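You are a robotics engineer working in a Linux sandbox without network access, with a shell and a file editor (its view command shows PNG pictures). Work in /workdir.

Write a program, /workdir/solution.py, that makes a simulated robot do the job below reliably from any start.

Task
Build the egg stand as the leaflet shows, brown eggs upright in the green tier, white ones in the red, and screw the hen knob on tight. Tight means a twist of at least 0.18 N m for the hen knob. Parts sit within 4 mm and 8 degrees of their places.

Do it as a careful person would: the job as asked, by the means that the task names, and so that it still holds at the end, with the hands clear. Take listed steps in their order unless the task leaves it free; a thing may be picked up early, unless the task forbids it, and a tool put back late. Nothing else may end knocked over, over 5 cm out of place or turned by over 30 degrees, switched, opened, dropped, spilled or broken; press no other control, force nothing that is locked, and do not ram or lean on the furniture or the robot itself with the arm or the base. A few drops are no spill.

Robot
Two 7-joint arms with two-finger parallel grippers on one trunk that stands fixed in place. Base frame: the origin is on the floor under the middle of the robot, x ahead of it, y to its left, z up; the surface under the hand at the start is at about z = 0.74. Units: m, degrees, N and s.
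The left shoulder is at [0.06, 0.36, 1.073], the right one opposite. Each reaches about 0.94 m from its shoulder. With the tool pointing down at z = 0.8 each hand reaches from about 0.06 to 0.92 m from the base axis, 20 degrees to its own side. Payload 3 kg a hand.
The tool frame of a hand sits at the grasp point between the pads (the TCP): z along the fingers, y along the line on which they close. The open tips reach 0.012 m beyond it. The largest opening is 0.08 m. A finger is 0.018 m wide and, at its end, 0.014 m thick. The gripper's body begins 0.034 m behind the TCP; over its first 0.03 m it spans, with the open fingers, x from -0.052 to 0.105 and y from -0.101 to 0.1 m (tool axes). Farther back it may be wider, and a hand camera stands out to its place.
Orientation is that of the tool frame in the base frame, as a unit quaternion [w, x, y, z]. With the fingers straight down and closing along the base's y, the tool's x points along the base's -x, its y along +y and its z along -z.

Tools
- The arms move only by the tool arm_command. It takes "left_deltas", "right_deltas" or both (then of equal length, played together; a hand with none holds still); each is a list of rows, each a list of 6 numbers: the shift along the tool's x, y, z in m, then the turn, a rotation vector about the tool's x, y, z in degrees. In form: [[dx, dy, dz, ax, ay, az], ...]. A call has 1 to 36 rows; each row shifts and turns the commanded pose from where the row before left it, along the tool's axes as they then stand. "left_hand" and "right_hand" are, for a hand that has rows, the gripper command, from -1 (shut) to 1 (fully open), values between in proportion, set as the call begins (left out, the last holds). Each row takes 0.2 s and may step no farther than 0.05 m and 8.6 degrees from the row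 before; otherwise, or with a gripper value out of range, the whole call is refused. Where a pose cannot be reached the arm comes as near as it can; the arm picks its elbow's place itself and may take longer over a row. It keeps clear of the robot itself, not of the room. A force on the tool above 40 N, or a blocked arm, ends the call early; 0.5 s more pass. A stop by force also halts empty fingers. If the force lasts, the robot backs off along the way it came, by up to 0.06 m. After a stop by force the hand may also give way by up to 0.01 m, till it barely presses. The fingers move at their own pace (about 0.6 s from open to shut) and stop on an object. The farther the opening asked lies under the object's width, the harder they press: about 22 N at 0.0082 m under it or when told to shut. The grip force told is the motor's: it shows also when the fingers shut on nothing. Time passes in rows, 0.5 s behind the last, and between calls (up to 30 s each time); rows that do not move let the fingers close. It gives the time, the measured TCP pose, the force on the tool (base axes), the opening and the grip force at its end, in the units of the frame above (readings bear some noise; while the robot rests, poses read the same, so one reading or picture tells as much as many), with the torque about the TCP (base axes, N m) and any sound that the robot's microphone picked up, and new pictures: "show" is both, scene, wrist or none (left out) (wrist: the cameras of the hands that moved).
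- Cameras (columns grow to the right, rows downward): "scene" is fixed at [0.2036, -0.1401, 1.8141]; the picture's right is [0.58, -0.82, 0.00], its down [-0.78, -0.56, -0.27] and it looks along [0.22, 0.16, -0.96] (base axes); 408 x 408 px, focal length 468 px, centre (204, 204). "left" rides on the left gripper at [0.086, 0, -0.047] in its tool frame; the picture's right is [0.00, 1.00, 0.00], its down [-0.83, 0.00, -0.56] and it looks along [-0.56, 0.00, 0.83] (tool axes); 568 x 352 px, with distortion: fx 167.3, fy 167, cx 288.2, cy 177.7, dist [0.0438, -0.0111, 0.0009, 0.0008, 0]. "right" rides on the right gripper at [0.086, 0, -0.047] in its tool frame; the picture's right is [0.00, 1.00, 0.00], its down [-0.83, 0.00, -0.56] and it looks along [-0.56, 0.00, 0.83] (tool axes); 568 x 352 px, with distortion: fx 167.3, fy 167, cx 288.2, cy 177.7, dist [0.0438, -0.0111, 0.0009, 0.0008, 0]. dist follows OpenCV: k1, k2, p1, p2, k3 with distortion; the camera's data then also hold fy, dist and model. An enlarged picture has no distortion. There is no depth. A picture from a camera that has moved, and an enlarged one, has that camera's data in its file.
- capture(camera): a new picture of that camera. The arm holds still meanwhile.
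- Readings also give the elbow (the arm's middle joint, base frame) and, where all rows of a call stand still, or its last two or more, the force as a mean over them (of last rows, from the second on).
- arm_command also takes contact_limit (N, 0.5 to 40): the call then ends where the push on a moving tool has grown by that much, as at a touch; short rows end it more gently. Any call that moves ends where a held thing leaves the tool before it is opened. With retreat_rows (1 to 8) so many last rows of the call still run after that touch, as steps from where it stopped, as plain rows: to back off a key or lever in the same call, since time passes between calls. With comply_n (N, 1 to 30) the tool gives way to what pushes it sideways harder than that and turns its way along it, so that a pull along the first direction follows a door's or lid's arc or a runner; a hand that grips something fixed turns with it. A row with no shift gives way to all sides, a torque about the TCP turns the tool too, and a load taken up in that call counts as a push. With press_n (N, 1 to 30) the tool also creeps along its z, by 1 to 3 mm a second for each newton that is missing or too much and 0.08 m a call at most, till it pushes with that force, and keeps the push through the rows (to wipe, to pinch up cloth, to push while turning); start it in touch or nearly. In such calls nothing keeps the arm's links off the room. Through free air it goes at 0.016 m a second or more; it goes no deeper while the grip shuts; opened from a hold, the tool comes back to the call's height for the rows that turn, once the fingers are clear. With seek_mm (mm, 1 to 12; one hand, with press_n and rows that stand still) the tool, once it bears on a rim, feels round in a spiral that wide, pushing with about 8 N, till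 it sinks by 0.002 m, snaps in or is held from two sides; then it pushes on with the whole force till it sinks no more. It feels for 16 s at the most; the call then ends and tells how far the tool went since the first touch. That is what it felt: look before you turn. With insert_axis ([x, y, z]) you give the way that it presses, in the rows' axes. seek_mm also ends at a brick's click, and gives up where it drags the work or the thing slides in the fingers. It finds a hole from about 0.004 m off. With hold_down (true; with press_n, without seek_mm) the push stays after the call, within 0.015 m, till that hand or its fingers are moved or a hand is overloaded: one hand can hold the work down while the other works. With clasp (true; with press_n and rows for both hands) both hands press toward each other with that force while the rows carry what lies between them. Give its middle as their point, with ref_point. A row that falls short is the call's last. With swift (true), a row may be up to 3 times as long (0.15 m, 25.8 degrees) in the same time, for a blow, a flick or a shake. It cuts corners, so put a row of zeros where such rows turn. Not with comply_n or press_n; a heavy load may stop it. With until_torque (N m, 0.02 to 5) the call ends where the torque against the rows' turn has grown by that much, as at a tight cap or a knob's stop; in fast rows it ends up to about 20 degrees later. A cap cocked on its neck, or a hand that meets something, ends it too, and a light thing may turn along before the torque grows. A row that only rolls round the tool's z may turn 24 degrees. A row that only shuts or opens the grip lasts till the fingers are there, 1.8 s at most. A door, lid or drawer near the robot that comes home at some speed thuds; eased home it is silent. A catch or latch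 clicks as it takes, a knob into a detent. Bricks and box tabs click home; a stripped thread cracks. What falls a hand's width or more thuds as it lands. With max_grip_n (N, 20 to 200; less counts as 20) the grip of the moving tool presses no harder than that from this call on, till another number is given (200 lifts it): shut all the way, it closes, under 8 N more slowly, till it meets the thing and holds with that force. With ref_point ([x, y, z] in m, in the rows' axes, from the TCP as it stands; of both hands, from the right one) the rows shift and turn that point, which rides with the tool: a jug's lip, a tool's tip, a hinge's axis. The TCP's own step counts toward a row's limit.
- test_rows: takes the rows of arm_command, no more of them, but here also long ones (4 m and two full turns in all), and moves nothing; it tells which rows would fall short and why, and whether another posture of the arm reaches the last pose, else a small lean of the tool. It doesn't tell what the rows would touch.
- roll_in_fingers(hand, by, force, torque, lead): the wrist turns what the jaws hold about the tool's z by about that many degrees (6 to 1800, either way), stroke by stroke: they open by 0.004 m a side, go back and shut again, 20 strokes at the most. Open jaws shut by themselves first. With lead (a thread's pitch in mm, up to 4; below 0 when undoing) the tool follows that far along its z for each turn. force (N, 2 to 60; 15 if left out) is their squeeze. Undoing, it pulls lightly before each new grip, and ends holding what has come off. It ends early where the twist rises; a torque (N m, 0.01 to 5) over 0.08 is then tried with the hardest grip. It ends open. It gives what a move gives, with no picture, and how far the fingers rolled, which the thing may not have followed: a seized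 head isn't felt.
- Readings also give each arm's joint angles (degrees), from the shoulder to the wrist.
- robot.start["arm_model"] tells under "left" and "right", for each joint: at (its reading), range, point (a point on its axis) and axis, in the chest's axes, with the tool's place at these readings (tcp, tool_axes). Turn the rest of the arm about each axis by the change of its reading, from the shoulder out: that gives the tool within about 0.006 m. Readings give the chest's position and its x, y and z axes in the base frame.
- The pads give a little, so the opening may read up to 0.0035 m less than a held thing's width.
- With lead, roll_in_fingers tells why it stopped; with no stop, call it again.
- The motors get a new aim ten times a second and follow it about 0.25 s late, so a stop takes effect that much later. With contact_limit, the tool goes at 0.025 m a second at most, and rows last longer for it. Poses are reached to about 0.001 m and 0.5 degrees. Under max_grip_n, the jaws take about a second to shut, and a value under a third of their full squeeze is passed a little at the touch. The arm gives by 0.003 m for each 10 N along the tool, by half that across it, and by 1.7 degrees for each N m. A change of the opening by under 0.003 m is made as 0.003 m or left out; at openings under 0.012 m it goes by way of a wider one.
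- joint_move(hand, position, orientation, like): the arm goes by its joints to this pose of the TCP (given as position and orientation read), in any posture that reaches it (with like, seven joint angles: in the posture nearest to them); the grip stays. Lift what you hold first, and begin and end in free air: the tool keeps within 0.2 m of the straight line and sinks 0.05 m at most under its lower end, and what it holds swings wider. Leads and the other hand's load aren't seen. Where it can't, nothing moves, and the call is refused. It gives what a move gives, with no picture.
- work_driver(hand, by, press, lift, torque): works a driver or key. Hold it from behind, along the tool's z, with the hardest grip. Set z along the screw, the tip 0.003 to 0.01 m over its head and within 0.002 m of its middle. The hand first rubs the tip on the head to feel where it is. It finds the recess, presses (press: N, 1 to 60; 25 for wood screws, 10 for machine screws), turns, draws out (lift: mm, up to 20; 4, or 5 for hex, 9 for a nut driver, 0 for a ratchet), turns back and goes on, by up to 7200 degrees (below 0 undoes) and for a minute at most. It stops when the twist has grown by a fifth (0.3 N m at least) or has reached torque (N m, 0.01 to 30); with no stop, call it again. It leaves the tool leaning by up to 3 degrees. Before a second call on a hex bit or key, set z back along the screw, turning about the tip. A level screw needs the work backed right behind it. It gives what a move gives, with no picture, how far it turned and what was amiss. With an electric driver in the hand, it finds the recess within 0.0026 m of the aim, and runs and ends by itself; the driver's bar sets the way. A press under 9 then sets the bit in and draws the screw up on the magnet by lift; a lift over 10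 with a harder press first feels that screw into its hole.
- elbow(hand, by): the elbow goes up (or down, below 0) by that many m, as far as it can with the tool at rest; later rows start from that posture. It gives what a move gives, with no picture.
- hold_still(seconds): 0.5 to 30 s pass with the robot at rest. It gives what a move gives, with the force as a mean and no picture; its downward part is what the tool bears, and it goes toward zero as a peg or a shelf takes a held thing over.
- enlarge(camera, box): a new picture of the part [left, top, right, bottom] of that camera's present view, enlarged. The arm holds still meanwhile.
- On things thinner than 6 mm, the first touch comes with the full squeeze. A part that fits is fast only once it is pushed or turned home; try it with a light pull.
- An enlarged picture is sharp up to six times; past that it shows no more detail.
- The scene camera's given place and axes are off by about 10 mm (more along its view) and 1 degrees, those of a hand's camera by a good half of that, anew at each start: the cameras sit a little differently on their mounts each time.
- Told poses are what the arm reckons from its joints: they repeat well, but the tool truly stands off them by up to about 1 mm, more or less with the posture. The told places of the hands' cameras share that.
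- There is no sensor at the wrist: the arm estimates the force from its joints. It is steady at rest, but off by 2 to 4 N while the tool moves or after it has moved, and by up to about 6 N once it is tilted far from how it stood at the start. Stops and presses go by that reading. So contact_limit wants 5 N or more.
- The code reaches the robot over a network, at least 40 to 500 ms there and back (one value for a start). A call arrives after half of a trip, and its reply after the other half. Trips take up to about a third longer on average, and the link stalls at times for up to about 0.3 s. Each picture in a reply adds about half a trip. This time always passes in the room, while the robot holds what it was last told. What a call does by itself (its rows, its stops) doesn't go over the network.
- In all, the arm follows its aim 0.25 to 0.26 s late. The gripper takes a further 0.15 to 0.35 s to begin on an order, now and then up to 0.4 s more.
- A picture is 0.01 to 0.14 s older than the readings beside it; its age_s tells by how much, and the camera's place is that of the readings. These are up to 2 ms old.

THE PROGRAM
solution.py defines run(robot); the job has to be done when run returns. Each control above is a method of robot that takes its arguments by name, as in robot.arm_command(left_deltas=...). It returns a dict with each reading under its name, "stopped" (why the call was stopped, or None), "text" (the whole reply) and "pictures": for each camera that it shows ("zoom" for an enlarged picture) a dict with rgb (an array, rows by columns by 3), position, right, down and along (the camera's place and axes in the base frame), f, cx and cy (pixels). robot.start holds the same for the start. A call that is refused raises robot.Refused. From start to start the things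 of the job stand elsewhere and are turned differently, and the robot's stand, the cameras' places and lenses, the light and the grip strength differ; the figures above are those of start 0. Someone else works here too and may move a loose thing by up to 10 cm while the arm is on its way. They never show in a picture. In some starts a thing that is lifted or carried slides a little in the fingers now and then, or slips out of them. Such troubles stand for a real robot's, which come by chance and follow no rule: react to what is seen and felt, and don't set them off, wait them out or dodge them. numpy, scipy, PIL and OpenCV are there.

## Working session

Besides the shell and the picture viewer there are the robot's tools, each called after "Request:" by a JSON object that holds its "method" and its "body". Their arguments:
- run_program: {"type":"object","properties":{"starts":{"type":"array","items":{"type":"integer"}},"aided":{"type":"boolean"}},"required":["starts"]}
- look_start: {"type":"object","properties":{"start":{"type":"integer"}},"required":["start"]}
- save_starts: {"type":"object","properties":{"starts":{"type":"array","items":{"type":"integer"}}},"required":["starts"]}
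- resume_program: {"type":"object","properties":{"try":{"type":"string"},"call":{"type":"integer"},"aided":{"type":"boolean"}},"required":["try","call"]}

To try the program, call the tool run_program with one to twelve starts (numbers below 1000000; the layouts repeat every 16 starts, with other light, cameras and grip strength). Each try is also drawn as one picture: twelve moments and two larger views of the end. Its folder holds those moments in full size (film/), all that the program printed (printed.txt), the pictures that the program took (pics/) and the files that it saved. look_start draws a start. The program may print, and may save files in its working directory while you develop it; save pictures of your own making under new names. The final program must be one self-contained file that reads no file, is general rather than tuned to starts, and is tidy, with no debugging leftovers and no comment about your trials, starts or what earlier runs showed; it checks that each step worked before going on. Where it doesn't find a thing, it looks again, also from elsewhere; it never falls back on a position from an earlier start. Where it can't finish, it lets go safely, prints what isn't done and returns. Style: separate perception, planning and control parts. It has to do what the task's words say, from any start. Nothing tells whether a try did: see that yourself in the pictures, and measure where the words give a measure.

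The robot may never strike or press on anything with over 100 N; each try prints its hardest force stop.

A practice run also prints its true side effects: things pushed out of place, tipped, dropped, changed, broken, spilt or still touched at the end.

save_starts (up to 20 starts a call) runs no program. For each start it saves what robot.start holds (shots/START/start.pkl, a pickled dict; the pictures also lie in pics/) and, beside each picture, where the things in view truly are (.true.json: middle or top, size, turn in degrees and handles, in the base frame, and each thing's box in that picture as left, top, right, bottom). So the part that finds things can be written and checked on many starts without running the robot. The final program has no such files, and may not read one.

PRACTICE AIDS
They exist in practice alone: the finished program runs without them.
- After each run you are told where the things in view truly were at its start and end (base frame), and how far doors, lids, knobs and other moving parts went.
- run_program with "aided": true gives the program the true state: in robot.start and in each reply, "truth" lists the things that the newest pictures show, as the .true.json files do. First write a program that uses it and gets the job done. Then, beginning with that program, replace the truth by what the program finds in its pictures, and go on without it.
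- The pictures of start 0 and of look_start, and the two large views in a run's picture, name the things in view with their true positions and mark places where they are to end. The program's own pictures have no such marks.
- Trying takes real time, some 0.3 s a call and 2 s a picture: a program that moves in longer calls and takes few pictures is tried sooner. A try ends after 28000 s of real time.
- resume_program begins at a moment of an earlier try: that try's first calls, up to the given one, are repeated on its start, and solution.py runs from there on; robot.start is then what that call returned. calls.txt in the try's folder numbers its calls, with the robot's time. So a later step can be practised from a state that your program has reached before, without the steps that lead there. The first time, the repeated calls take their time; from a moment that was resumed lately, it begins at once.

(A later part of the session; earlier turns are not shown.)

```bash
cd /workdir && cat src/20_perception.py; sed -n 148,200p src/25_finding.py
```

```text
# ======================================================================================
# Perception: pictures, and fitting models to them
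# ======================================================================================

# Bands of warmth (red over green; 0 on the board, 1 on the table) and the softness of their ends.
COLOURS = {"green": (-99, -2, 1.5), "dark": (-2.5, 0.8, 0.8), "white": (-2, -0.4, 0.4), "pale": (-2, 0.2, 0.4),
           "cream": (-0.5, 0.5, 0.5), "bare": (-0.4, 2.2, 0.4), "brown": (1.45, 4.2, 0.5), "red": (3.8, 99, 1.5)}

# How far a thing may be expected to shift along (m) and turn about (radians) the three axes.
FREE = np.array([0.02, 0.02, 0.02, 0.5, 0.5, 0.5])
LEVEL = np.array([0.02, 0.02, 0.02, 1e-4, 1e-4, 0.5])
SLIDING = np.array([0.02, 0.02, 3e-4, 1e-4, 1e-4, 0.1])
SHIFTING = np.array([0.02, 0.02, 6e-4, 1e-5, 1e-5, 1e-5])
RESTING = np.array([4e-3, 4e-3, 4e-4, 0.015, 0.015, 0.06])
IN_HAND = np.array([2e-3, 5e-4, 3e-3, 0.03, 0.03, 0.06])
ON_POST = np.array([1e-3, 1e-3, 3e-3, 0.04, 0.04, 0.08])
MOUNT_FREEDOM = np.array([0.01, 0.01, 0.01, 0.02, 0.02, 0.02])


@dataclass(eq=False)
class Thing:
    shape: Shape
    pose: np.ndarray
    colour: str = ""
    score: float = 0.0

    @property
    def middle(self):
        return apply(self.pose, self.shape.middle)

    @property
    def points(self):
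        return apply(self.pose, self.shape.points)

    def moved(self, pose):
        return Thing(self.shape, pose, self.colour, self.score)


@dataclass(eq=False)
class Camera:
    """Where a hand's camera truly sits in the tool frame, and how warm board and table look to it."""
    mount: np.ndarray
    doubt: float = 8 * MM
    board_warmth: float = 0.0
    table_warmth: float = 0.0


class Sight:
    """The geometry of a pinhole camera."""

    def __init__(self, pose, f=500.0, centre=(0.0, 0.0)):
        self.pose, self.f, self.centre = pose, f, np.array(centre)

    @property
    def eye(self):
        return self.pose[:3, 3]

    def project(self, points):
        local = (points - self.eye) @ self.pose[:3, :3]
        return self.centre + self.f * local[..., :2] / np.maximum(local[..., 2:], 5 * MM)

    def scale(self, point):
        """Pixels to the millimetre at a point."""
        return self.f * MM / np.linalg.norm(point - self.eye)

    def across(self, points, ways):
        """The direction in the picture that crosses an outline at each of its points."""
        along = self.project(points + ways * 0.1 * MM) - self.project(points)
        return along[:, ::-1] * (1, -1) / (np.linalg.norm(along, axis=1, keepdims=True) + 1e-9)

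    def hidden(self, points, things):
        """Which of the points lie behind one of the things."""
        hidden = np.zeros(len(points), bool)
        pixels, length = self.project(points), np.linalg.norm(points - self.eye, axis=1)
        for thing in things:
            shape, reach = thing.shape, thing.middle - self.eye
            passing = reach @ reach - ((points - self.eye) @ reach / length) ** 2 < shape.radius ** 2
            near = np.flatnonzero(passing & ~hidden)
            if not len(near):
                continue
            height = shape.normals @ apply(invert(thing.pose), self.eye) - shape.levels
            front = np.flatnonzero(height > 0)
            corners = self.project(apply(thing.pose, shape.faces[front]))
            low, high, x, y = corners.min(1), corners.max(1), pixels[near, :1], pixels[near, 1:]
            i, j = np.nonzero((x > low[:, 0]) & (x < high[:, 0]) & (y > low[:, 1]) & (y < high[:, 1]))
            i, face = near[i], front[j]
            a = corners[j] - pixels[i, None]
            b = np.roll(a, -1, 1)
            inside = (a[..., 0] * b[..., 1] - a[..., 1] * b[..., 0] <= 1e-6).all(1)
            approach = ((self.eye - points[i]) @ thing.pose[:3, :3] * shape.normals[face]).sum(1)
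            hidden[i[inside & (height[face] < approach * (1 - MM / length[i]))]] = True
        return hidden


class View(Sight):
    """One picture without distortion, with the tool pose and opening at which it was taken."""

    def __init__(self, picture, camera, tool, opening):
        super().__init__(None, picture["f"], (picture["cx"] - 0.5, picture["cy"] - 0.5))
        self.camera, self.tool, self.opening = camera, tool, opening
        rgb = picture["rgb"].astype(np.float32)
        if "dist" in picture:
            told, plain = (np.array([[self.f, 0, self.centre[0]], [0, fy, self.centre[1]], [0, 0, 1]])
                           for fy in (picture["fy"], self.f))
            maps = cv2.initUndistortRectifyMap(told, np.array(picture["dist"], float), None, plain,
                                               rgb.shape[1::-1], cv2.CV_32FC1)
            rgb = cv2.remap(rgb, *maps, cv2.INTER_CUBIC, borderMode=cv2.BORDER_REPLICATE)
        self.rgb = cv2.GaussianBlur(np.clip(rgb, 0, 255), (0, 0), 0.7)
        self.warmth = np.log((self.rgb[..., 0] + 4) / (self.rgb[..., 1] + 4))
        self.dark_level = 0.5 * np.percentile(self.rgb[::4, ::4, 1], 70)
        self.place()

    def place(self):
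        """Takes the camera's present mount, and masks the fingers and the picture's rim."""
        self.pose = self.tool @ self.camera.mount
        self.clear = np.zeros(self.rgb.shape[:2], np.uint8)
        self.clear[3:-3, 3:-3] = 1
        for corners in hand_in_view(self.opening, self.camera.doubt):
            pixels = np.clip(self.project(apply(self.tool, corners)), -9000, 9000)
            cv2.fillConvexPoly(self.clear, cv2.convexHull(pixels.astype(np.int32)), 0)

    def shows(self, pixels):
        column, row = np.moveaxis(np.round(pixels).astype(int), -1, 0)
        return self.clear[np.clip(row, 0, self.clear.shape[0] - 1), np.clip(column, 0, self.clear.shape[1] - 1)] > 0

    def sees(self, points):
        return self.shows(self.project(points))

    def exposed(self, thing, others):
        """The share of a thing that is in the picture and behind none of the others."""
        points = thing.points[::len(thing.shape.points) // 30]
        return np.mean(self.sees(points) & ~self.hidden(points, [other for other in others if other is not thing]))

    def sample(self, image, pixels):
        """Values at pixel positions that are arranged in rows and columns."""
        return cv2.remap(image, pixels.astype(np.float32), None, cv2.INTER_LINEAR, borderMode=cv2.BORDER_REPLICATE)

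    def tones(self, points):
        """Warmth and brightness at the points, and where these can be trusted."""
        pixels = self.project(points)
        rgb = self.sample(self.rgb, pixels)
        return self.sample(self.warmth, pixels), rgb[..., 1], self.shows(pixels) & (rgb[..., 0] < 251)

    def colour(self, name, points):
        """How surely the points show the named colour, and where that can be told."""
        def above(value, limit, softness):
            return np.clip(0.5 + (value - limit) / softness, 0, 1)

        warmth, light, seen = self.tones(points)
        warmth = (warmth - self.camera.board_warmth) / (self.camera.table_warmth - self.camera.board_warmth)
        low, high, softness = COLOURS[name]
        dark = above(self.dark_level, light, 20)
        shade = {"dark": dark, "white": 1 - dark, "pale": 1 - dark}.get(name, 1)
        return above(warmth, low, softness) * above(high, warmth, softness) * shade, seen

    @cached_property
    def grain(self):
        """Strength and direction (as a doubled angle) of the edges near each pixel."""
        rgb = cv2.GaussianBlur(self.rgb, (0, 0), self.f / 600)
        level = cv2.blur(rgb, (9, 9)) + 25
        dx, dy = (cv2.Sobel(rgb, cv2.CV_32F, *axis, scale=0.25) / level for axis in ((1, 0), (0, 1)))
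        dx, dy = (2.3 * change - 1.3 * change.mean(2, keepdims=True) for change in (dx, dy))
        xx, yy, xy = (dx * dx).mean(2), (dy * dy).mean(2), (dx * dy).mean(2)
        grain = np.dstack([xx - yy, 2 * xy]) / (xx + yy + 0.07 ** 2)[..., None]
        return cv2.GaussianBlur(grain, (0, 0), self.f / 250)

    def outline(self, thing, others=(), creases=False, count=120):
        """Points, in the thing's frame, on the edges that this picture should show, with their directions."""
        shape = thing.shape
        first, second = (shape.normals @ apply(invert(thing.pose), self.eye) > shape.levels)[shape.sides].T
        edges = shape.edges[(first != second) | (creases & shape.sharp & first)]
        pixels = self.project(apply(thing.pose, edges))
        length = np.linalg.norm(pixels[:, 1] - pixels[:, 0], axis=1)
        total = np.cumsum(length)
        marks = np.arange(1, length.sum(), max(3, length.sum() / count))
        edge = np.searchsorted(total, marks)
        ways = edges[edge, 1] - edges[edge, 0]
        points = edges[edge, 1] - ways * ((total[edge] - marks) / length[edge])[:, None]
        seen = self.shows(self.project(apply(thing.pose, points)))
        covers = [other for other in others if other is not thing] + [thing] * (shape is not EGG)
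        seen[seen] = ~self.hidden(apply(thing.pose, points[seen]), covers)
        return points[seen], ways[seen] / np.linalg.norm(ways[seen], axis=1, keepdims=True)

    def match(self, points, ways, reach):
        """Seeks an edge within `reach` pixels of each outline point.

        Returns its offset in pixels, how clear it is, and how a shift of the point changes the offset.
        """
        pixels, across = self.project(points), self.across(points, ways)
        steps = np.arange(-reach - 2, reach + 3)
        lines = pixels[:, None] + steps[:, None] * across[:, None]
        side = across[:, None, ::-1] * (1, -1)
        colours = sum(self.sample(self.rgb, lines + k * side) for k in (-1, 0, 1)) / 3
        change = (colours[:, 2:] - colours[:, :-2]) / (colours.mean(1, keepdims=True) + 25)
        light = change.mean(2, keepdims=True)
        strength = np.sqrt(light[..., 0] ** 2 + 3 * ((change - light) ** 2).sum(2))
        before, middle, after, steps = strength[:, :-2], strength[:, 1:-1], strength[:, 2:], steps[2:-2]
        clarity = (middle > before) * (middle >= after) * self.shows(lines[:, 2:-2]) * middle / (middle + 0.08)
        best = np.arange(len(points)), np.argmax(clarity * np.exp(-(steps / reach) ** 2), 1)
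        bend = np.maximum(2 * middle[best] - before[best] - after[best], 1e-6)
        offset = steps[best[1]] + np.clip(0.5 * (after[best] - before[best]) / bend, -0.5, 0.5)
        slope = np.column_stack([self.f * across, -(across * (pixels - self.centre)).sum(1)]) @ self.pose[:3, :3].T
        return offset, clarity[best], slope / ((points - self.eye) @ self.pose[:3, 2:3])


def hand_in_view(opening, margin):
    """Corner points, in the tool frame, of the convex parts of the hand that its camera sees."""
    def prism(*sections):
        return np.array([(sx * (x * MM + margin), y, z * MM) for x, ys, z in sections for sx in (-1, 1) for y in ys])

    def span(side, inner, outer):
        return side * (opening / 2 + inner * MM - margin), side * (opening / 2 + outer * MM + margin)

    parts = [prism((14, (-0.11, 0.11), -33), (22, (-0.11, 0.11), -52))]
    for side in (-1, 1):
        parts.append(prism((9, span(side, 0, 14.5), 12 + margin / MM), (9, span(side, 0, 16), -7)))
        parts.append(prism((9, span(side, 1, 16), -7), (11.5, span(side, 6, 27), -34)))
    return parts


def nudged(pose, shift, swing, pivot):
    """A pose after a small shift and a small turn about a pivot."""
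    rotation = turn(swing)
    return make_pose(pivot + shift + rotation @ (pose[:3, 3] - pivot), rotation @ pose[:3, :3])


def fit(things, views, others=(), reaches=(5, 3, 2, 1), freedom=(FREE,), cameras=(), count=120, axes=np.eye(3)):
    """Moves the things, and the given cameras, till the outlines lie on edges in the pictures.

    `reaches` are the distances, in mm, over which edges are sought in each round.
    `freedom` tells how far the things may move along and about `axes`: one row for each, or one for all as one body.
    """
    bodies = len(freedom)
    freedom = np.concatenate([*freedom, *[MOUNT_FREEDOM] * len(cameras)])
    moved = np.zeros(len(freedom))
    for reach in reaches:
        outlines = []
        for view, (number, thing) in product(views, enumerate(things)):
            scale = view.scale(thing.middle)
            points, ways = view.outline(thing, [*things, *others], reach <= 2 and scale > 1.2, count)
            if len(points) > 5:
                outlines.append((view, number, points, ways, int(max(2, round(reach * scale)))))
        for _ in range(2 if outlines else 0):
            blocks, pivots = [], [thing.middle for thing in things[:bodies]]
            for view, number, points, ways, pixels in outlines:
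                thing = things[number]
                points = apply(thing.pose, points)
                offset, clarity, slope = view.match(points, ways @ thing.pose[:3, :3].T, pixels)
                rows = np.zeros((len(points), len(freedom) // 6, 2, 3))
                rows[:, number % bodies] = np.stack([slope, np.cross(points - pivots[number % bodies], slope)], 1) @ axes
                if view.camera in cameras:
                    rows[:, bodies + cameras.index(view.camera)] = -np.stack(
                        [slope, np.cross(points - view.eye, slope)], 1) @ view.tool[:3, :3]
                blocks.append((rows.reshape(len(points), -1), offset, clarity, np.full(len(points), 0.3 + 0.2 * pixels)))
            rows, offset, clarity, spread = map(np.concatenate, zip(*blocks))
            step = np.zeros(len(freedom))
            for _ in range(4):
                weight = clarity / (1 + ((offset - rows @ step) / spread) ** 2) ** 2 / spread ** 2 / 8
                step = np.linalg.solve((rows.T * weight) @ rows + np.diag(freedom ** -2.0),
                                       rows.T @ (weight * offset) - moved / freedom ** 2)
            moved += step
            for thing, part, pivot in zip(things, cycle(step.reshape(-1, 2, 3)[:bodies]), cycle(pivots)):
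                shift, swing, axis = *(part @ axes.T), thing.pose[:3, 2]
                if thing.shape in ROUND and bodies == len(things):
                    swing -= (swing @ axis) * axis
                thing.pose = nudged(thing.pose, shift, swing, pivot)
            for camera, part in zip(cameras, step.reshape(-1, 2, 3)[bodies:]):
                camera.mount = nudged(camera.mount, *part, camera.mount[:3, 3])
            for view in views if cameras else ():
                view.place()


def share_of_colour(colour, points, views, board=None):
    """Share of the pictures in which the points, arranged in rows and columns, show a colour.

    With a board given, white may be as warm as the light from the table makes it, unless that board lies behind.
    """
    total, count = np.zeros(points.shape[:2], np.float32), np.full(points.shape[:2], 0.3, np.float32)
    for view in views:
        value, seen = view.colour(colour, points)
        if board and colour == "white":
            eye, ahead = apply(invert(board.pose), view.eye), apply(invert(board.pose), points)
            behind = eye + (ahead - eye) * eye[2] / (eye[2] - ahead[..., 2:])
            beside = (np.abs(behind) > (np.array(BOARD_SIZE) / 2 + 8) * MM).any(2)
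            value[beside] = view.colour("pale", points)[0][beside]
        total += seen * value
        count += seen
    return total / count


def agreement(things, views, others=()):
    """How well the pictures bear out the things' outlines, from 0 to about 1."""
    edges, count = 0.0, 10
    for view, thing in product(views, things):
        scale = view.scale(thing.middle)
        points, ways = view.outline(thing, [*things, *others], scale > 1.2 and thing.shape is not HEN)
        if len(points) > 5:
            offset, clarity, _ = view.match(apply(thing.pose, points), ways @ thing.pose[:3, :3].T, int(2 + scale))
            edges += np.sum(np.minimum(clarity / 0.4, 1) * np.exp(-(offset / (0.7 + 0.5 * scale)) ** 2))
            count += len(points)
    return edges / count


def colour_agreement(thing, views, others=()):
    """How well the pictures bear out a thing's colour, from 0.4 to 1."""
    inner = (0.3 * thing.middle + 0.7 * thing.points)[::len(thing.shape.points) // 40]
    tinted, count = 0.7, 1
    for view in views:
        value, seen = view.colour("pale" if thing.colour == "white" else thing.colour, inner[None])
        seen &= ~view.hidden(inner, others)
        tinted, count = tinted + value[seen].sum(), count + seen.sum()
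    return min(1, 0.4 + tinted / count)
        covered &= (np.abs(local[..., 1]) > 0.42) & (local[..., 0] > -0.12)
        rim = covered & ~ndimage.binary_erosion(covered)
        return np.concatenate([plan.at(TABLE + rise)[rim] for rise in np.arange(0.01, 0.08, 0.01)]
                              + [plan.at(TABLE + 0.08)[::2, ::2][covered[::2, ::2]]])

    def calibrate(self, views, reaches):
        """Fits the cameras' mounts together with the large things."""
        things = [self.board, self.foot, *(thing for thing in self.loose if thing.shape in TIERS)]
        fit(things, views, [thing for thing in self.loose if thing not in things], reaches,
            [LEVEL] * len(things), self.cameras, 200)

    def on_board(self, points):
        return apply(invert(self.board.pose), points)

    @cached_property
    def board_heights(self):
        """Height over the board's top on a millimetre grid, and the grid's middle."""
        x, y = np.abs(np.meshgrid(np.arange(-170, 171), np.arange(-400, 401), indexing="ij"))
        height = np.where((x < BOARD_SIZE[0] / 2) & (y < BOARD_SIZE[1] / 2), 0, -BOARD_SIZE[2])
        for tray_x, tray_y in TRAYS:
            x, y = np.abs(np.meshgrid(np.arange(-170, 171) - tray_x, np.arange(-400, 401) - tray_y, indexing="ij"))
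            solid = (x < TRAY_SIZE[0] / 2) & (y < TRAY_SIZE[1] / 2) & (np.hypot(x, y - HOLE_OFFSET) > HOLE_RADIUS)
            height[solid] = TRAY_SIZE[2]
        return height * MM, np.array([170, 400])

    def ground(self, points):
        """Height of the table, the board, a tray or the wall at the points."""
        height, middle = self.board_heights
        local = (points[..., :2] - self.board.pose[:2, 3]) @ self.board.pose[:2, :2]
        cells = np.clip(np.round(local / MM).astype(int) + middle, 0, 2 * middle)
        return self.board.pose[2, 3] + height[cells[..., 0], cells[..., 1]] + (local[..., 1] > WALL)

    # ---- what is where

    @property
    def stack(self):
        return [seat.thing for seat in self.seats if seat.thing]

    def things(self, without=None):
        return [thing for thing in (self.board, self.leaflet, self.foot, *self.stack, *self.loose) if thing is not without]

    def around(self, point, without=None):
        return [thing for thing in self.things(without) if np.linalg.norm(thing.middle - point) < 0.15 + thing.shape.radius]

    def seated(self, seat):
        """A part as it would sit in its seat."""
        twist = heading(invert(self.foot.pose) @ seat.tier.thing.pose) if seat.tier and seat.tier.thing else 0
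        return Thing(seat.shape, self.foot.pose @ make_pose(rotation=about("z", twist)) @ seat.pose, seat.colour)

    def like(self, model):
        return [thing for thing in self.loose if (thing.shape, thing.colour) == (model.shape, model.colour)]

    def lacking(self, model):
```

```bash
cd /workdir && ls; ls dev | head -80; cat dev/debug.py | head -150; cat dev/sum.sh dev/f.sh dev/mk.sh; python -c "import pyflakes" 2>&1; awk 'length>120' src/*.py | wc -l; awk '{ if (length>m) m=length } END {print m}' src/*.py
```

```text
dev
pics
runs
shots
solution.py
src
start0
a.png
b.png
base.py
cal_cam.pkl
cal_tool.pkl
collect.py
data.py
debug.py
e1.py
ed.py
ev_score.py
ev_search.py
f.sh
final.py
hens.pkl
lib.py
mc.py
mc1.txt
mk.sh
mkscenes.py
model0.py
mont.py
moves.py
moves2.py
o1.txt
o2.txt
only_search.py
pic.py
rect.py
replay.py
scenesa.pkl
scenesb.pkl
shapefit.py
sheet.py
sheet0.png
sheet1.png
simplan.py
snap.py
snapto.py
sp.sh
stuck
sum.sh
surveys.py
t0.py
t1.py
t10.py
t11.py
t12.py
t13.py
t14.py
t15.py
t16.py
t17.py
t2.py
t20.py
t21.py
t22.py
t23.py
t24.py
t25.py
t26.py
t27.py
t28.py
t29.py
t3.py
t30.py
t31.py
t32.py
t33.py
t34.py
t4.py
t5.py
t6.py
t7.py
t8.py
t9.py
top.py
tq.py
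tq2.py
truths.py


# ---------------- development only ----------------
import pickle, time, traceback, zlib, os
np.set_printoptions(precision=1, suppress=True, linewidth=200)
_LOG = open(os.environ.get("REPLAY_LOG", "log.txt"), "w")
_S = {"clock": 0, "n": 0, "truth": None}
_NAMES = {'egg stand foot': FOOT, 'short collar': SHORT_COLLAR, 'long collar': LONG_COLLAR, 'large egg tier': GREEN_TIER,
          'small egg tier': RED_TIER, 'breakfast egg': EGG, 'hen knob': HEN}
def log(*a):
    print(f"[{_S['n']} {_S['clock']:.0f}]", *a, file=_LOG, flush=True)
def _nm(t): return [k for k, v in globals().items() if v is t.shape and k.isupper()][0].lower() + ":" + t.colour[:1]
def _vs(t, pose=None):
    if pose is not None: t = t.moved(pose)
    s = f"{_nm(t)} {(t.middle * 1000).round().astype(int)} t{tilt(t.pose):.1f} s{t.score:.2f}"
    T = [x for x in _S["truth"] or [] if _NAMES.get(x["name"]) is t.shape]
    if T:
        x = min(T, key=lambda x: np.linalg.norm(x["centre"] - t.middle))
        s += f" ERR{(t.middle - x['centre']) * 1000} tt{x['tilt']}"
        if t.shape in (FOOT, *TIERS): s += f" dyaw{(heading(t.pose) - x['yaw'] + 45) % 90 - 45:.1f}"
    return s
class Recorder:
    def __init__(self, robot):
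        self._r, self.start, self.Refused = robot, robot.start, robot.Refused
        self._f = None if "REPLAY_LOG" in os.environ else open("rec.pkl", "wb")
        self._save(("start", {}, robot.start))
    def _save(self, rec):
        if self._f:
            name, kw, r = rec
            if name != "start" and isinstance(r, dict) and r.get("pictures"):
                r = {**r, "pictures": {k: {**p, "rgb": None} for k, p in r["pictures"].items()}}
            pickle.dump(zlib.compress(pickle.dumps((name, kw, r)), 1), self._f); self._f.flush()
    def __getattr__(self, name):
        def call(**kw):
            _S["n"] += 1
            try:
                r = getattr(self._r, name)(**kw)
            except self.Refused as e:
                self._save((name, kw, str(e))); log("  REFUSED", name, e); raise
            self._save((name, kw, r))
            _S["clock"] = r.get("clock", _S["clock"])
            if r.get("truth") and r.get("pictures"): _S["truth"] = r["truth"]
            h = kw.get("hand") or ("left" if "left_deltas" in kw else "right")
            opts = {k: v for k, v in kw.items() if k not in ("left_deltas", "right_deltas", "position", "orientation", "like", "hand", "max_grip_n")}
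            sound = [l for l in r["text"].splitlines() if "sound" in l.lower() or "heard" in l.lower()]
            if f"{h}_position" in r and (opts or r["stopped"] or sound):
                log("     ", name[:4], h[0], " ".join(f"{k}={v:.2g}" if isinstance(v, float) else f"{k}={v}" for k, v in opts.items()), np.array(r[f"{h}_position"]) * 1000,
                    f"w{r[f'{h}_gripper_width'] * 1000:.1f} F{np.array(r[f'{h}_wrist_force'])} Tz{r[f'{h}_ft_torque'][2]:.2f}", ("STOP " + ("touch" if "as much as was asked" in r["stopped"] else r["stopped"].split(":", 1)[-1][:70])) if r["stopped"] else "", *sound)
            return r
        return call
def _wrap(cls, name, before=None, after=None):
    f = getattr(cls, name)
    def g(self, *a, **k):
        if before: before(self, *a, **k)
        t = time.process_time()
        r = f(self, *a, **k)
        _S["dt"] = time.process_time() - t
        if after: after(self, r, *a, **k)
        return r
    setattr(cls, name, g)
def _desc(p):
    return p and f"{p.kind} {p.hand[0]} c{p.cost:.1f} w{p.width*1000:.0f}/{p.opening*1000:.0f} L{lean_of(p.thing.pose@p.grip):.0f}>{lean_of(p.goal@p.grip):.0f} {_nm(p.thing)} {p.thing.middle*1000} t{tilt(p.thing.pose):.0f} -> {p.goal[:3,3]*1000}"
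_wrap(Job, "advance", lambda s, seat: log("=== ADVANCE", seat.name))
_wrap(Job, "search", lambda s: log("search"), lambda s, r: log("missing", s.scene.missing, [f"{_nm(t)} {t.score:.2f}" for t in s.scene.loose if t.score < 0.7]))
_wrap(Job, "survey", None, lambda s, r: log("surveyed", _vs(s.scene.foot), f"yaw{heading(s.scene.foot.pose):.1f} cpu{_S['dt']:.0f}"))
_wrap(Planner, "decide", None, lambda s, r, seat: log(f"decide({_S['dt']:.0f}s)", _desc(r)))
_wrap(Planner, "anew", None, lambda s, r, p, t: log(f"anew({_S['dt']:.0f}s)", _desc(r), "|", _vs(t)))
_wrap(Scene, "confirm", None, lambda s, r, t, *a: log("confirm", r, _vs(t)))
_wrap(Scene, "find_in_hand", None, lambda s, r, load, v: log("in hand", r and f"{'UNSEEN ' * (r is load)}shift{(r.middle - load.middle) * 1000} turn{angle_between(r.pose, load.pose):.1f} " + _vs(r, v.tool @ r.pose)))
_wrap(Scene, "follow_stand", None, lambda s, r, *a, **k: log("stand", r, _vs(s.foot).split("]", 1)[1][5:], *[f"| tier t{tilt(t.pose):.1f} tw{heading(invert(s.foot.pose) @ t.pose):.1f}" for t in s.stack if t.shape in TIERS]))
_wrap(Scene, "find_foot", None, lambda s, r, *a, **k: log("find_foot", _vs(s.foot), f"yaw{heading(s.foot.pose):.1f}"))
_wrap(Scene, "look_for_seated", None, lambda s, r, seat, v: log("seated?", seat.name, r and f"{s.sits(r, seat)} off{(r.middle - s.seated(seat).middle) * 1000} " + _vs(r)))
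_wrap(Job, "tighten", lambda s: log("=== TIGHTEN"), lambda s, r: log("tight", s.tight))
_wrap(Job, "review", lambda s, seat: log("REVIEW", seat.name), lambda s, r, seat: log("reviewed", bool(seat.thing)))
_wrap(Job, "stroke", None, lambda s, r, p: log("stroke", r[0], r[1]))
_wrap(Arm, "set_opening", None, lambda s, r, w: w == TURNING_OPENING and log(f"released twist {-r[1][2]:.2f}"))
_wrap(Job, "recover", lambda s: log("=== RECOVER"))
_init = Trouble.__init__
def _tinit(self, *a):
    log("!!! TROUBLE", *a); _init(self, *a)
Trouble.__init__ = _tinit
MOST_TROUBLES = 8
_run = run
def run(robot):
    t = time.time()
    try:
        _run(Recorder(robot))
    except Exception:
        log(traceback.format_exc()); raise
    finally:
        print(f"calls {_S['n']} clock {_S['clock']:.0f} real {time.time() - t:.0f} cpu {time.process_time():.0f}")
cd /workdir; for d in runs/$1*; do echo "## $d $(tail -2 $d/printed.txt | tr '\n' ' ' | cut -c1-170)"; grep -E "TROUBLE|REFUSED|Traceback|Error|UNSEEN|REVIEW|\] search|False|STOP [^t]|sound|heard" $d/log.txt | grep -vE "torque grew|stroke False|\] search" | bash dev/f.sh ${2:-120} | head -${3:-14}; grep "released" $d/log.txt | tail -1; done
sed 's/arm_ //; s/contact_limit/cl/; s/  */ /g; s/\[ /[/g; s/ F\[[^]]*\]//; s/_hand=/=/; s/^\[\([0-9]*\) [0-9]*\]/\1/' | cut -c1-${1:-150}
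cd /workdir; cat src/*.py dev/debug.py $1 > solution.py; python -c "import ast;ast.parse(open('solution.py').read())"
Traceback (most recent call last):
  File "<string>", line 1, in <module>
    import pyflakes
ModuleNotFoundError: No module named 'pyflakes'
23
128
```

```bash
cd /workdir && ls runs | tail -22; d=$(ls -d runs/025*101); awk -F'[][ ]' '$2>=100 && $2<=135' $d/log.txt | sed 's/arm_ //; s/contact_limit/cl/; s/  */ /g' | cut -c1-190
```

```text
023_start75
023_start76
024_start80
024_start83
024_start84
024_start85
024_start86
024_start90
024_start94
024_start95
025_start100
025_start101
025_start103
025_start104
025_start105
025_start107
025_start108
025_start109
025_start96
025_start97
025_start98
025_start99
[100 246] stand True s0.00 ERR[-0.6 -1.1 1.2] tt0 dyaw-0.4
[100 246] seated? lower short collar True off[ 0.2 -0.1 -0.5] short_collar:b [591 31 777] t0.2 s0.85 ERR[-0.4 -1.2 0.9] tt0
[100 246] === ADVANCE green tier
[100 246] decide(0s) to_seat l c1.3 w28/44 L0>0 green_tier:g [639.8 349. 762.2] t0 -> [590.4 30.9 856.4]
[104 253] anew(0s) to_seat l c1.3 w28/44 L0>0 green_tier:g [640. 348.8 762.2] t0 -> [590.4 30.9 856.4] | green_tier:g [640 349 762] t0.0 s0.83 ERR[-0. -1.2 1.2] tt0 dyaw-0.2
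[106 256] confirm True green_tier:g [640 349 762] t0.0 s0.83 ERR[-0.4 -0.5 1.2] tt0 dyaw-0.1
[107 258] l left_hand=0.1 [639.8 349. 831.6] w43.9 F[-0.9 0.5 2. ] Tz0.22 
[109 262] l cl=8 [639.7 349.4 785.3] w43.9 F[-0.1 1.1 0.2] Tz0.04 STOP touch
[111 265] l cl=8 [640.3 349.6 785. ] w43.9 F[-1.3 -0.5 1.3] Tz0.05 STOP touch
[111 265] !!! TROUBLE the fingers met something on their way down
[111 265] === RECOVER
[113 268] l left_hand=1 [638.4 349.7 960. ] w79.8 F[0. 0.1 0.7] Tz0.07 
[117 275] stand True s0.00 ERR[-0.4 -0.8 1.2] tt0 dyaw-0.4
[117 275] === ADVANCE green tier
[117 275] decide(0s) to_seat l c1.3 w28/44 L0>0 green_tier:g [639.6 349.5 762.2] t0 -> [590.6 31.2 856.4]
[121 280] === ADVANCE green tier
[121 280] decide(0s) to_seat l c1.3 w28/44 L0>0 green_tier:g [624.3 322.6 762.2] t0 -> [590.6 31.2 856.4]
[125 284] anew(0s) to_seat l c1.3 w28/44 L0>0 green_tier:g [624.9 322.7 762.2] t0 -> [590.6 31.2 856.4] | green_tier:g [625 323 762] t0.0 s0.84 ERR[-0.1 -0.3 1.2] tt0 dyaw0.3
[127 287] confirm True green_tier:g [624 323 762] t0.0 s0.84 ERR[-0.5 0.1 1.2] tt0 dyaw0.3
[128 290] l left_hand=0.1 [624.4 322.7 831.8] w43.9 F[-0.7 1. 1.5] Tz0.12 
[130 294] l cl=8 [624.3 323.2 771.5] w43.9 F[-0.8 -1.4 1.1] Tz0.06 
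[131 296] l left_hand=-1 [624.3 323.4 771.4] w27.7 F[-0.7 -1.4 1.3] Tz0.06 
[134 302] in hand shift[ 0.4 0.2 -0.4] turn0.2 green_tier:g [591 31 931] t0.2 s0.80 ERR[-0.3 0.1 2. ] tt0 dyaw-0.6
[134 302] stand True s0.00 ERR[ 0. -0.8 1.2] tt0 dyaw-0.4
```

```bash
cd /workdir && d=$(ls -d runs/025*start100); grep -nE "ADVANCE|search|missing|REVIEW|reviewed|decide|anew" $d/log.txt | sed 's/  */ /g' | cut -c1-200 | tail -42
```

```text
106:[265 561] anew(0s) to_seat l c4.2 w42/58 L53>34 egg:b [585.4 321.5 770.6] t87 -> [525.2 192.9 781.7] | egg:b [585 321 771] t86.8 s0.84 ERR[-0.6 0.5 1.6] tt86
120:[284 597] === ADVANCE brown egg
121:[284 597] decide(0s) to_seat l c0.9 w42/58 L1>0 egg:b [ 435.3 -152.2 781.9] t1 -> [439.2 98.5 781.7]
122:[288 604] anew(0s) to_seat l c0.9 w42/58 L2>0 egg:b [ 435.4 -152.1 781.6] t2 -> [439.2 98.5 781.7] | egg:b [ 435 -152 782] t2.0 s0.87 ERR[ 0.4 -0.1 0.6] tt1
137:[310 636] === ADVANCE long collar
138:[310 636] decide(43s) pinch l c6.6 w22/48 L0>0 long_collar:b [664.5 -3. 754.8] t90 -> [568.9 330.1 763.7]
139:[314 673] anew(8s) pinch l c6.6 w22/48 L1>0 long_collar:b [665.1 -3. 754.8] t90 -> [576.2 337.4 763.7] | long_collar:b [665 -3 755] t89.6 s0.82 ERR[1.1 1. 0.8] tt90
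147:[328 706] === ADVANCE long collar
148:[328 706] decide(1s) to_seat l c3.8 w29/45 L50>40 long_collar:b [587. 319.9 763.5] t90 -> [482.4 145.7 883.7]
150:[334 716] anew(1s) to_seat l c3.8 w29/45 L50>40 long_collar:b [586.5 319.8 763.7] t90 -> [482.4 145.7 843.7] | long_collar:b [587 320 764] t90.0 s0.83 ERR[-0.5 -0.2 0.7] tt90
165:[354 756] === ADVANCE red tier
166:[354 756] decide(0s) to_seat l c2.3 w28/44 L10>10 red_tier:r [385.6 399.6 761.2] t0 -> [482.5 145.6 856.7]
167:[358 765] anew(0s) to_seat l c2.3 w28/44 L10>10 red_tier:r [385.4 400.1 761.2] t0 -> [482.5 145.6 856.7] | red_tier:r [385 400 761] t0.0 s0.84 ERR[0.4 0.1 0.2] tt0 dyaw-0.0
181:[377 802] === ADVANCE white egg
182:[377 802] decide(0s) to_seat r c0.4 w42/58 L0>0 egg:w [616.8 59.4 777.2] t0 -> [536.3 148.8 845.7]
183:[382 814] anew(0s) to_seat r c0.4 w42/58 L0>0 egg:w [615.9 58.7 777.1] t0 -> [536.3 148.8 845.7] | egg:w [616 59 777] t0.0 s0.90 ERR[-0.1 -0.3 0.1] tt0
197:[406 851] === ADVANCE white egg
198:[406 851] decide(0s) to_seat l c0.9 w42/58 L1>0 egg:w [ 365.5 -114.5 781.5] t1 -> [428.1 142.4 845.7]
199:[411 863] anew(0s) to_seat l c0.9 w42/58 L1>0 egg:w [ 365.5 -114.3 782. ] t1 -> [428.1 142.4 845.7] | egg:w [ 365 -114 782] t0.8 s0.88 ERR[0.5 0.7 1. ] tt1
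214:[433 896] === ADVANCE white egg
215:[433 896] decide(0s) to_seat r c0.3 w42/58 L0>0 egg:w [ 650.3 -158.6 768.2] t0 -> [480.2 199.4 845.7]
216:[438 906] anew(0s) to_seat r c0.3 w42/58 L0>0 egg:w [ 650. -159.1 768. ] t0 -> [480.2 199.4 845.7] | egg:w [ 650 -159 768] t0.0 s0.88 ERR[ 0. -0.1 -0. ] tt0
230:[461 941] === ADVANCE white egg
231:[461 941] decide(0s) to_seat l c0.7 w42/58 L0>0 egg:w [ 363.4 -192.2 777.2] t0 -> [484.4 91.5 845.7]
232:[467 952] anew(0s) to_seat l c0.7 w42/58 L0>0 egg:w [ 363.7 -192.3 777.2] t0 -> [484.4 91.5 845.7] | egg:w [ 364 -192 777] t0.0 s0.90 ERR[0.7 0.7 0.2] tt0
247:[491 989] === ADVANCE upper short collar
248:[491 989] decide(10s) aside l c7.7 w29/45 L7>57 short_collar:b [645.4 37.2 752.9] t64 -> [586.2 480.1 753.2]
249:[497 1006] === ADVANCE upper short collar
250:[497 1006] REVIEW upper short collar
252:[501 1015] reviewed False
253:[501 1015] search
254:[538 1125] missing 0 []
255:[538 1125] decide(1s) to_seat r c2.0 w29/45 L13>8 short_collar:b [294.5 298.8 753.4] t19 -> [482.4 145.8 873.7]
256:[542 1139] anew(1s) to_seat r c2.0 w29/45 L13>8 short_collar:b [294.4 299. 752.9] t19 -> [482.4 145.8 873.7] | short_collar:b [294 299 753] t19.0 s0.80 ERR[ 0.4 0. -0.1] tt19
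272:[561 1172] === ADVANCE hen knob
273:[561 1172] decide(1s) aside l c4.4 w40/56 L33>57 hen:w [348.5 289.1 762.9] t90 -> [345.1 306.1 749.2]
274:[566 1181] anew(1s) aside l c4.4 w40/56 L33>57 hen:w [348.7 289. 762.9] t90 -> [345.1 306.1 749.2] | hen:w [349 289 763] t89.7 s0.83 ERR[ 0.7 -0. 0.9] tt89
282:[580 1209] === ADVANCE hen knob
283:[580 1209] search
285:[586 1219] missing 0 ['hen:w 0.70']
286:[586 1219] decide(0s) to_seat r c0.3 w26/42 L0>0 hen:w [343.7 307.4 778.5] t0 -> [482.1 145.6 891.7]
287:[591 1229] anew(0s) to_seat r c0.3 w26/42 L0>0 hen:w [344.3 308. 778.5] t0 -> [482.1 145.6 891.7] | hen:w [344 308 779] t0.0 s0.77 ERR[0.3 0. 0.5] tt0
```

```bash
cd /workdir && cp -r src dev/src_025 && cat src/*.py > /tmp/all.py && python - <<'E'
import ast,re,collections
s=open('/tmp/all.py').read(); t=ast.parse(s)
words=collections.Counter(re.findall(r'[A-Za-z_]\w*',s))
names=set()
for n in ast.walk(t):
    if isinstance(n,(ast.FunctionDef,ast.ClassDef)): names.add(n.name)
    if isinstance(n,ast.Name) and isinstance(n.ctx,ast.Store): names.add(n.id)
    if isinstance(n,ast.Attribute) and isinstance(n.ctx,ast.Store): names.add(n.attr)
    if isinstance(n,ast.alias): names.add(n.asname or n.name)
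print([n for n in names if words[n]<2])
for f in ast.walk(t):
    if isinstance(f,ast.FunctionDef):
        loads={n.id for n in ast.walk(f) if isinstance(n,ast.Name) and isinstance(n.ctx,ast.Load)}
        st={n.id for n in ast.walk(f) if isinstance(n,ast.Name) and isinstance(n.ctx,ast.Store)}|{a.arg for a in f.args.args}
        u=st-loads-{'_','self'}
        if u: print(f.name,u)
E
grep -nE '.{121,}' src/*.py; cat dev/ed.py
```

```text
['run']
src/00_head.py:119:        """Elbow-up postures for the poses, and a cost for each: infinite where out of reach or without room to spare."""
src/20_perception.py:252:                rows[:, number % bodies] = np.stack([slope, np.cross(points - pivots[number % bodies], slope)], 1) @ axes
src/20_perception.py:256:                blocks.append((rows.reshape(len(points), -1), offset, clarity, np.full(len(points), 0.3 + 0.2 * pixels)))
src/25_finding.py:187:        return [thing for thing in (self.board, self.leaflet, self.foot, *self.stack, *self.loose) if thing is not without]
src/25_finding.py:190:        return [thing for thing in self.things(without) if np.linalg.norm(thing.middle - point) < 0.15 + thing.shape.radius]
src/25_finding.py:202:        empty = [seat for seat in self.seats if (seat.shape, seat.colour) == (model.shape, model.colour) and not seat.thing]
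src/25_finding.py:232:        """The part of this colour, in the pose, that best explains the pictures at a spot. Half seen, it is not sure."""
src/25_finding.py:244:        """Fits a loose part anew, in doubt also in other poses. A poorer look at the same place does not shake the belief."""
src/25_finding.py:250:            rival = best_fit(self.guesses(thing.shape, thing.colour, thing.middle, views), views, others, by_colour=True)
src/25_finding.py:409:            thing = best_fit([(seat.thing or model).moved((seat.thing or model).pose)], views, others, (5, 4, 3, 2, 1, 1))
src/25_finding.py:419:                guesses.append(Thing(seat.shape, shifted(guess.pose, shifts[np.argmax(support)]), seat.colour, support.max()))
src/30_planning.py:16:FINGER = cloud(4, ((-9, 9), (0, 14.5), (-7, 12)), ((-11.5, 11.5), (1, 21), (-20, -7)), ((-11.5, 11.5), (3, 27), (-34, -20)))
src/30_planning.py:18:    cloud(7, ((-16, 16), (-102, 102), (-46, -34)), ((-25, 25), (-102, 102), (-70, -46)), ((-53, 0), (-23, 23), (-90, -46)),
src/30_planning.py:130:                           @ make_pose(-UP * back * MM) for spin in turns]), lean + roll, width * MM, (width + room) * MM,
src/30_planning.py:140:    return [grip for roll in both_ways(90) for grip in grips(length / 2, length, ALL_ROUND, [0], (3, 7), cost, roll, ahead)]
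src/30_planning.py:162:FLANKS, CHEST_AND_TAIL = ([way + skew for way in ways for skew in both_ways(0, 6, 12)] for ways in ((0, 180), (90, 270)))
src/30_planning.py:172:               *grips(8, 26, ALL_ROUND, both_ways(90, 110), (3, 6), 0.3), *end_grips(58, 4, 9), *end_grips(51, 4.5, -14)]}
src/30_planning.py:209:        return Relief(np.concatenate([board, self.scene.clutter, *(thing.points for thing in things)]), self.scene.ground)
src/30_planning.py:217:        from_hand = np.linalg.norm((spread(tools, np.outer((0, -0.25), UP)) - PARKING[other][:3, 3])[..., :2], axis=2).min(1)
src/30_planning.py:329:                    leaving = self.effort(hand, goals @ pose, prices + self.ease(goals @ pose, points, relief), relief, stroke)
src/40_control.py:63:        """Moves the aim to a pose. Returns that step as a row, in whole tenths of a millimetre as the robot takes it."""
src/50_job.py:82:            for tool in [*(make_pose(position, tool_down(yaw, lean)) for position, yaw, lean in stations), PARKING[hand]]:
src/50_job.py:232:        thing = next((thing for thing in scene.like(plan.thing) if np.linalg.norm(thing.middle - self.last_seen) < 0.015), None)
def sub(f,a,b):
    f='/workdir/src/'+[x for x in __import__('os').listdir('/workdir/src') if x.startswith(f)][0]
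    s=open(f).read(); assert s.count(a)==1,(f,a,s.count(a)); open(f,'w').write(s.replace(a,b))
```

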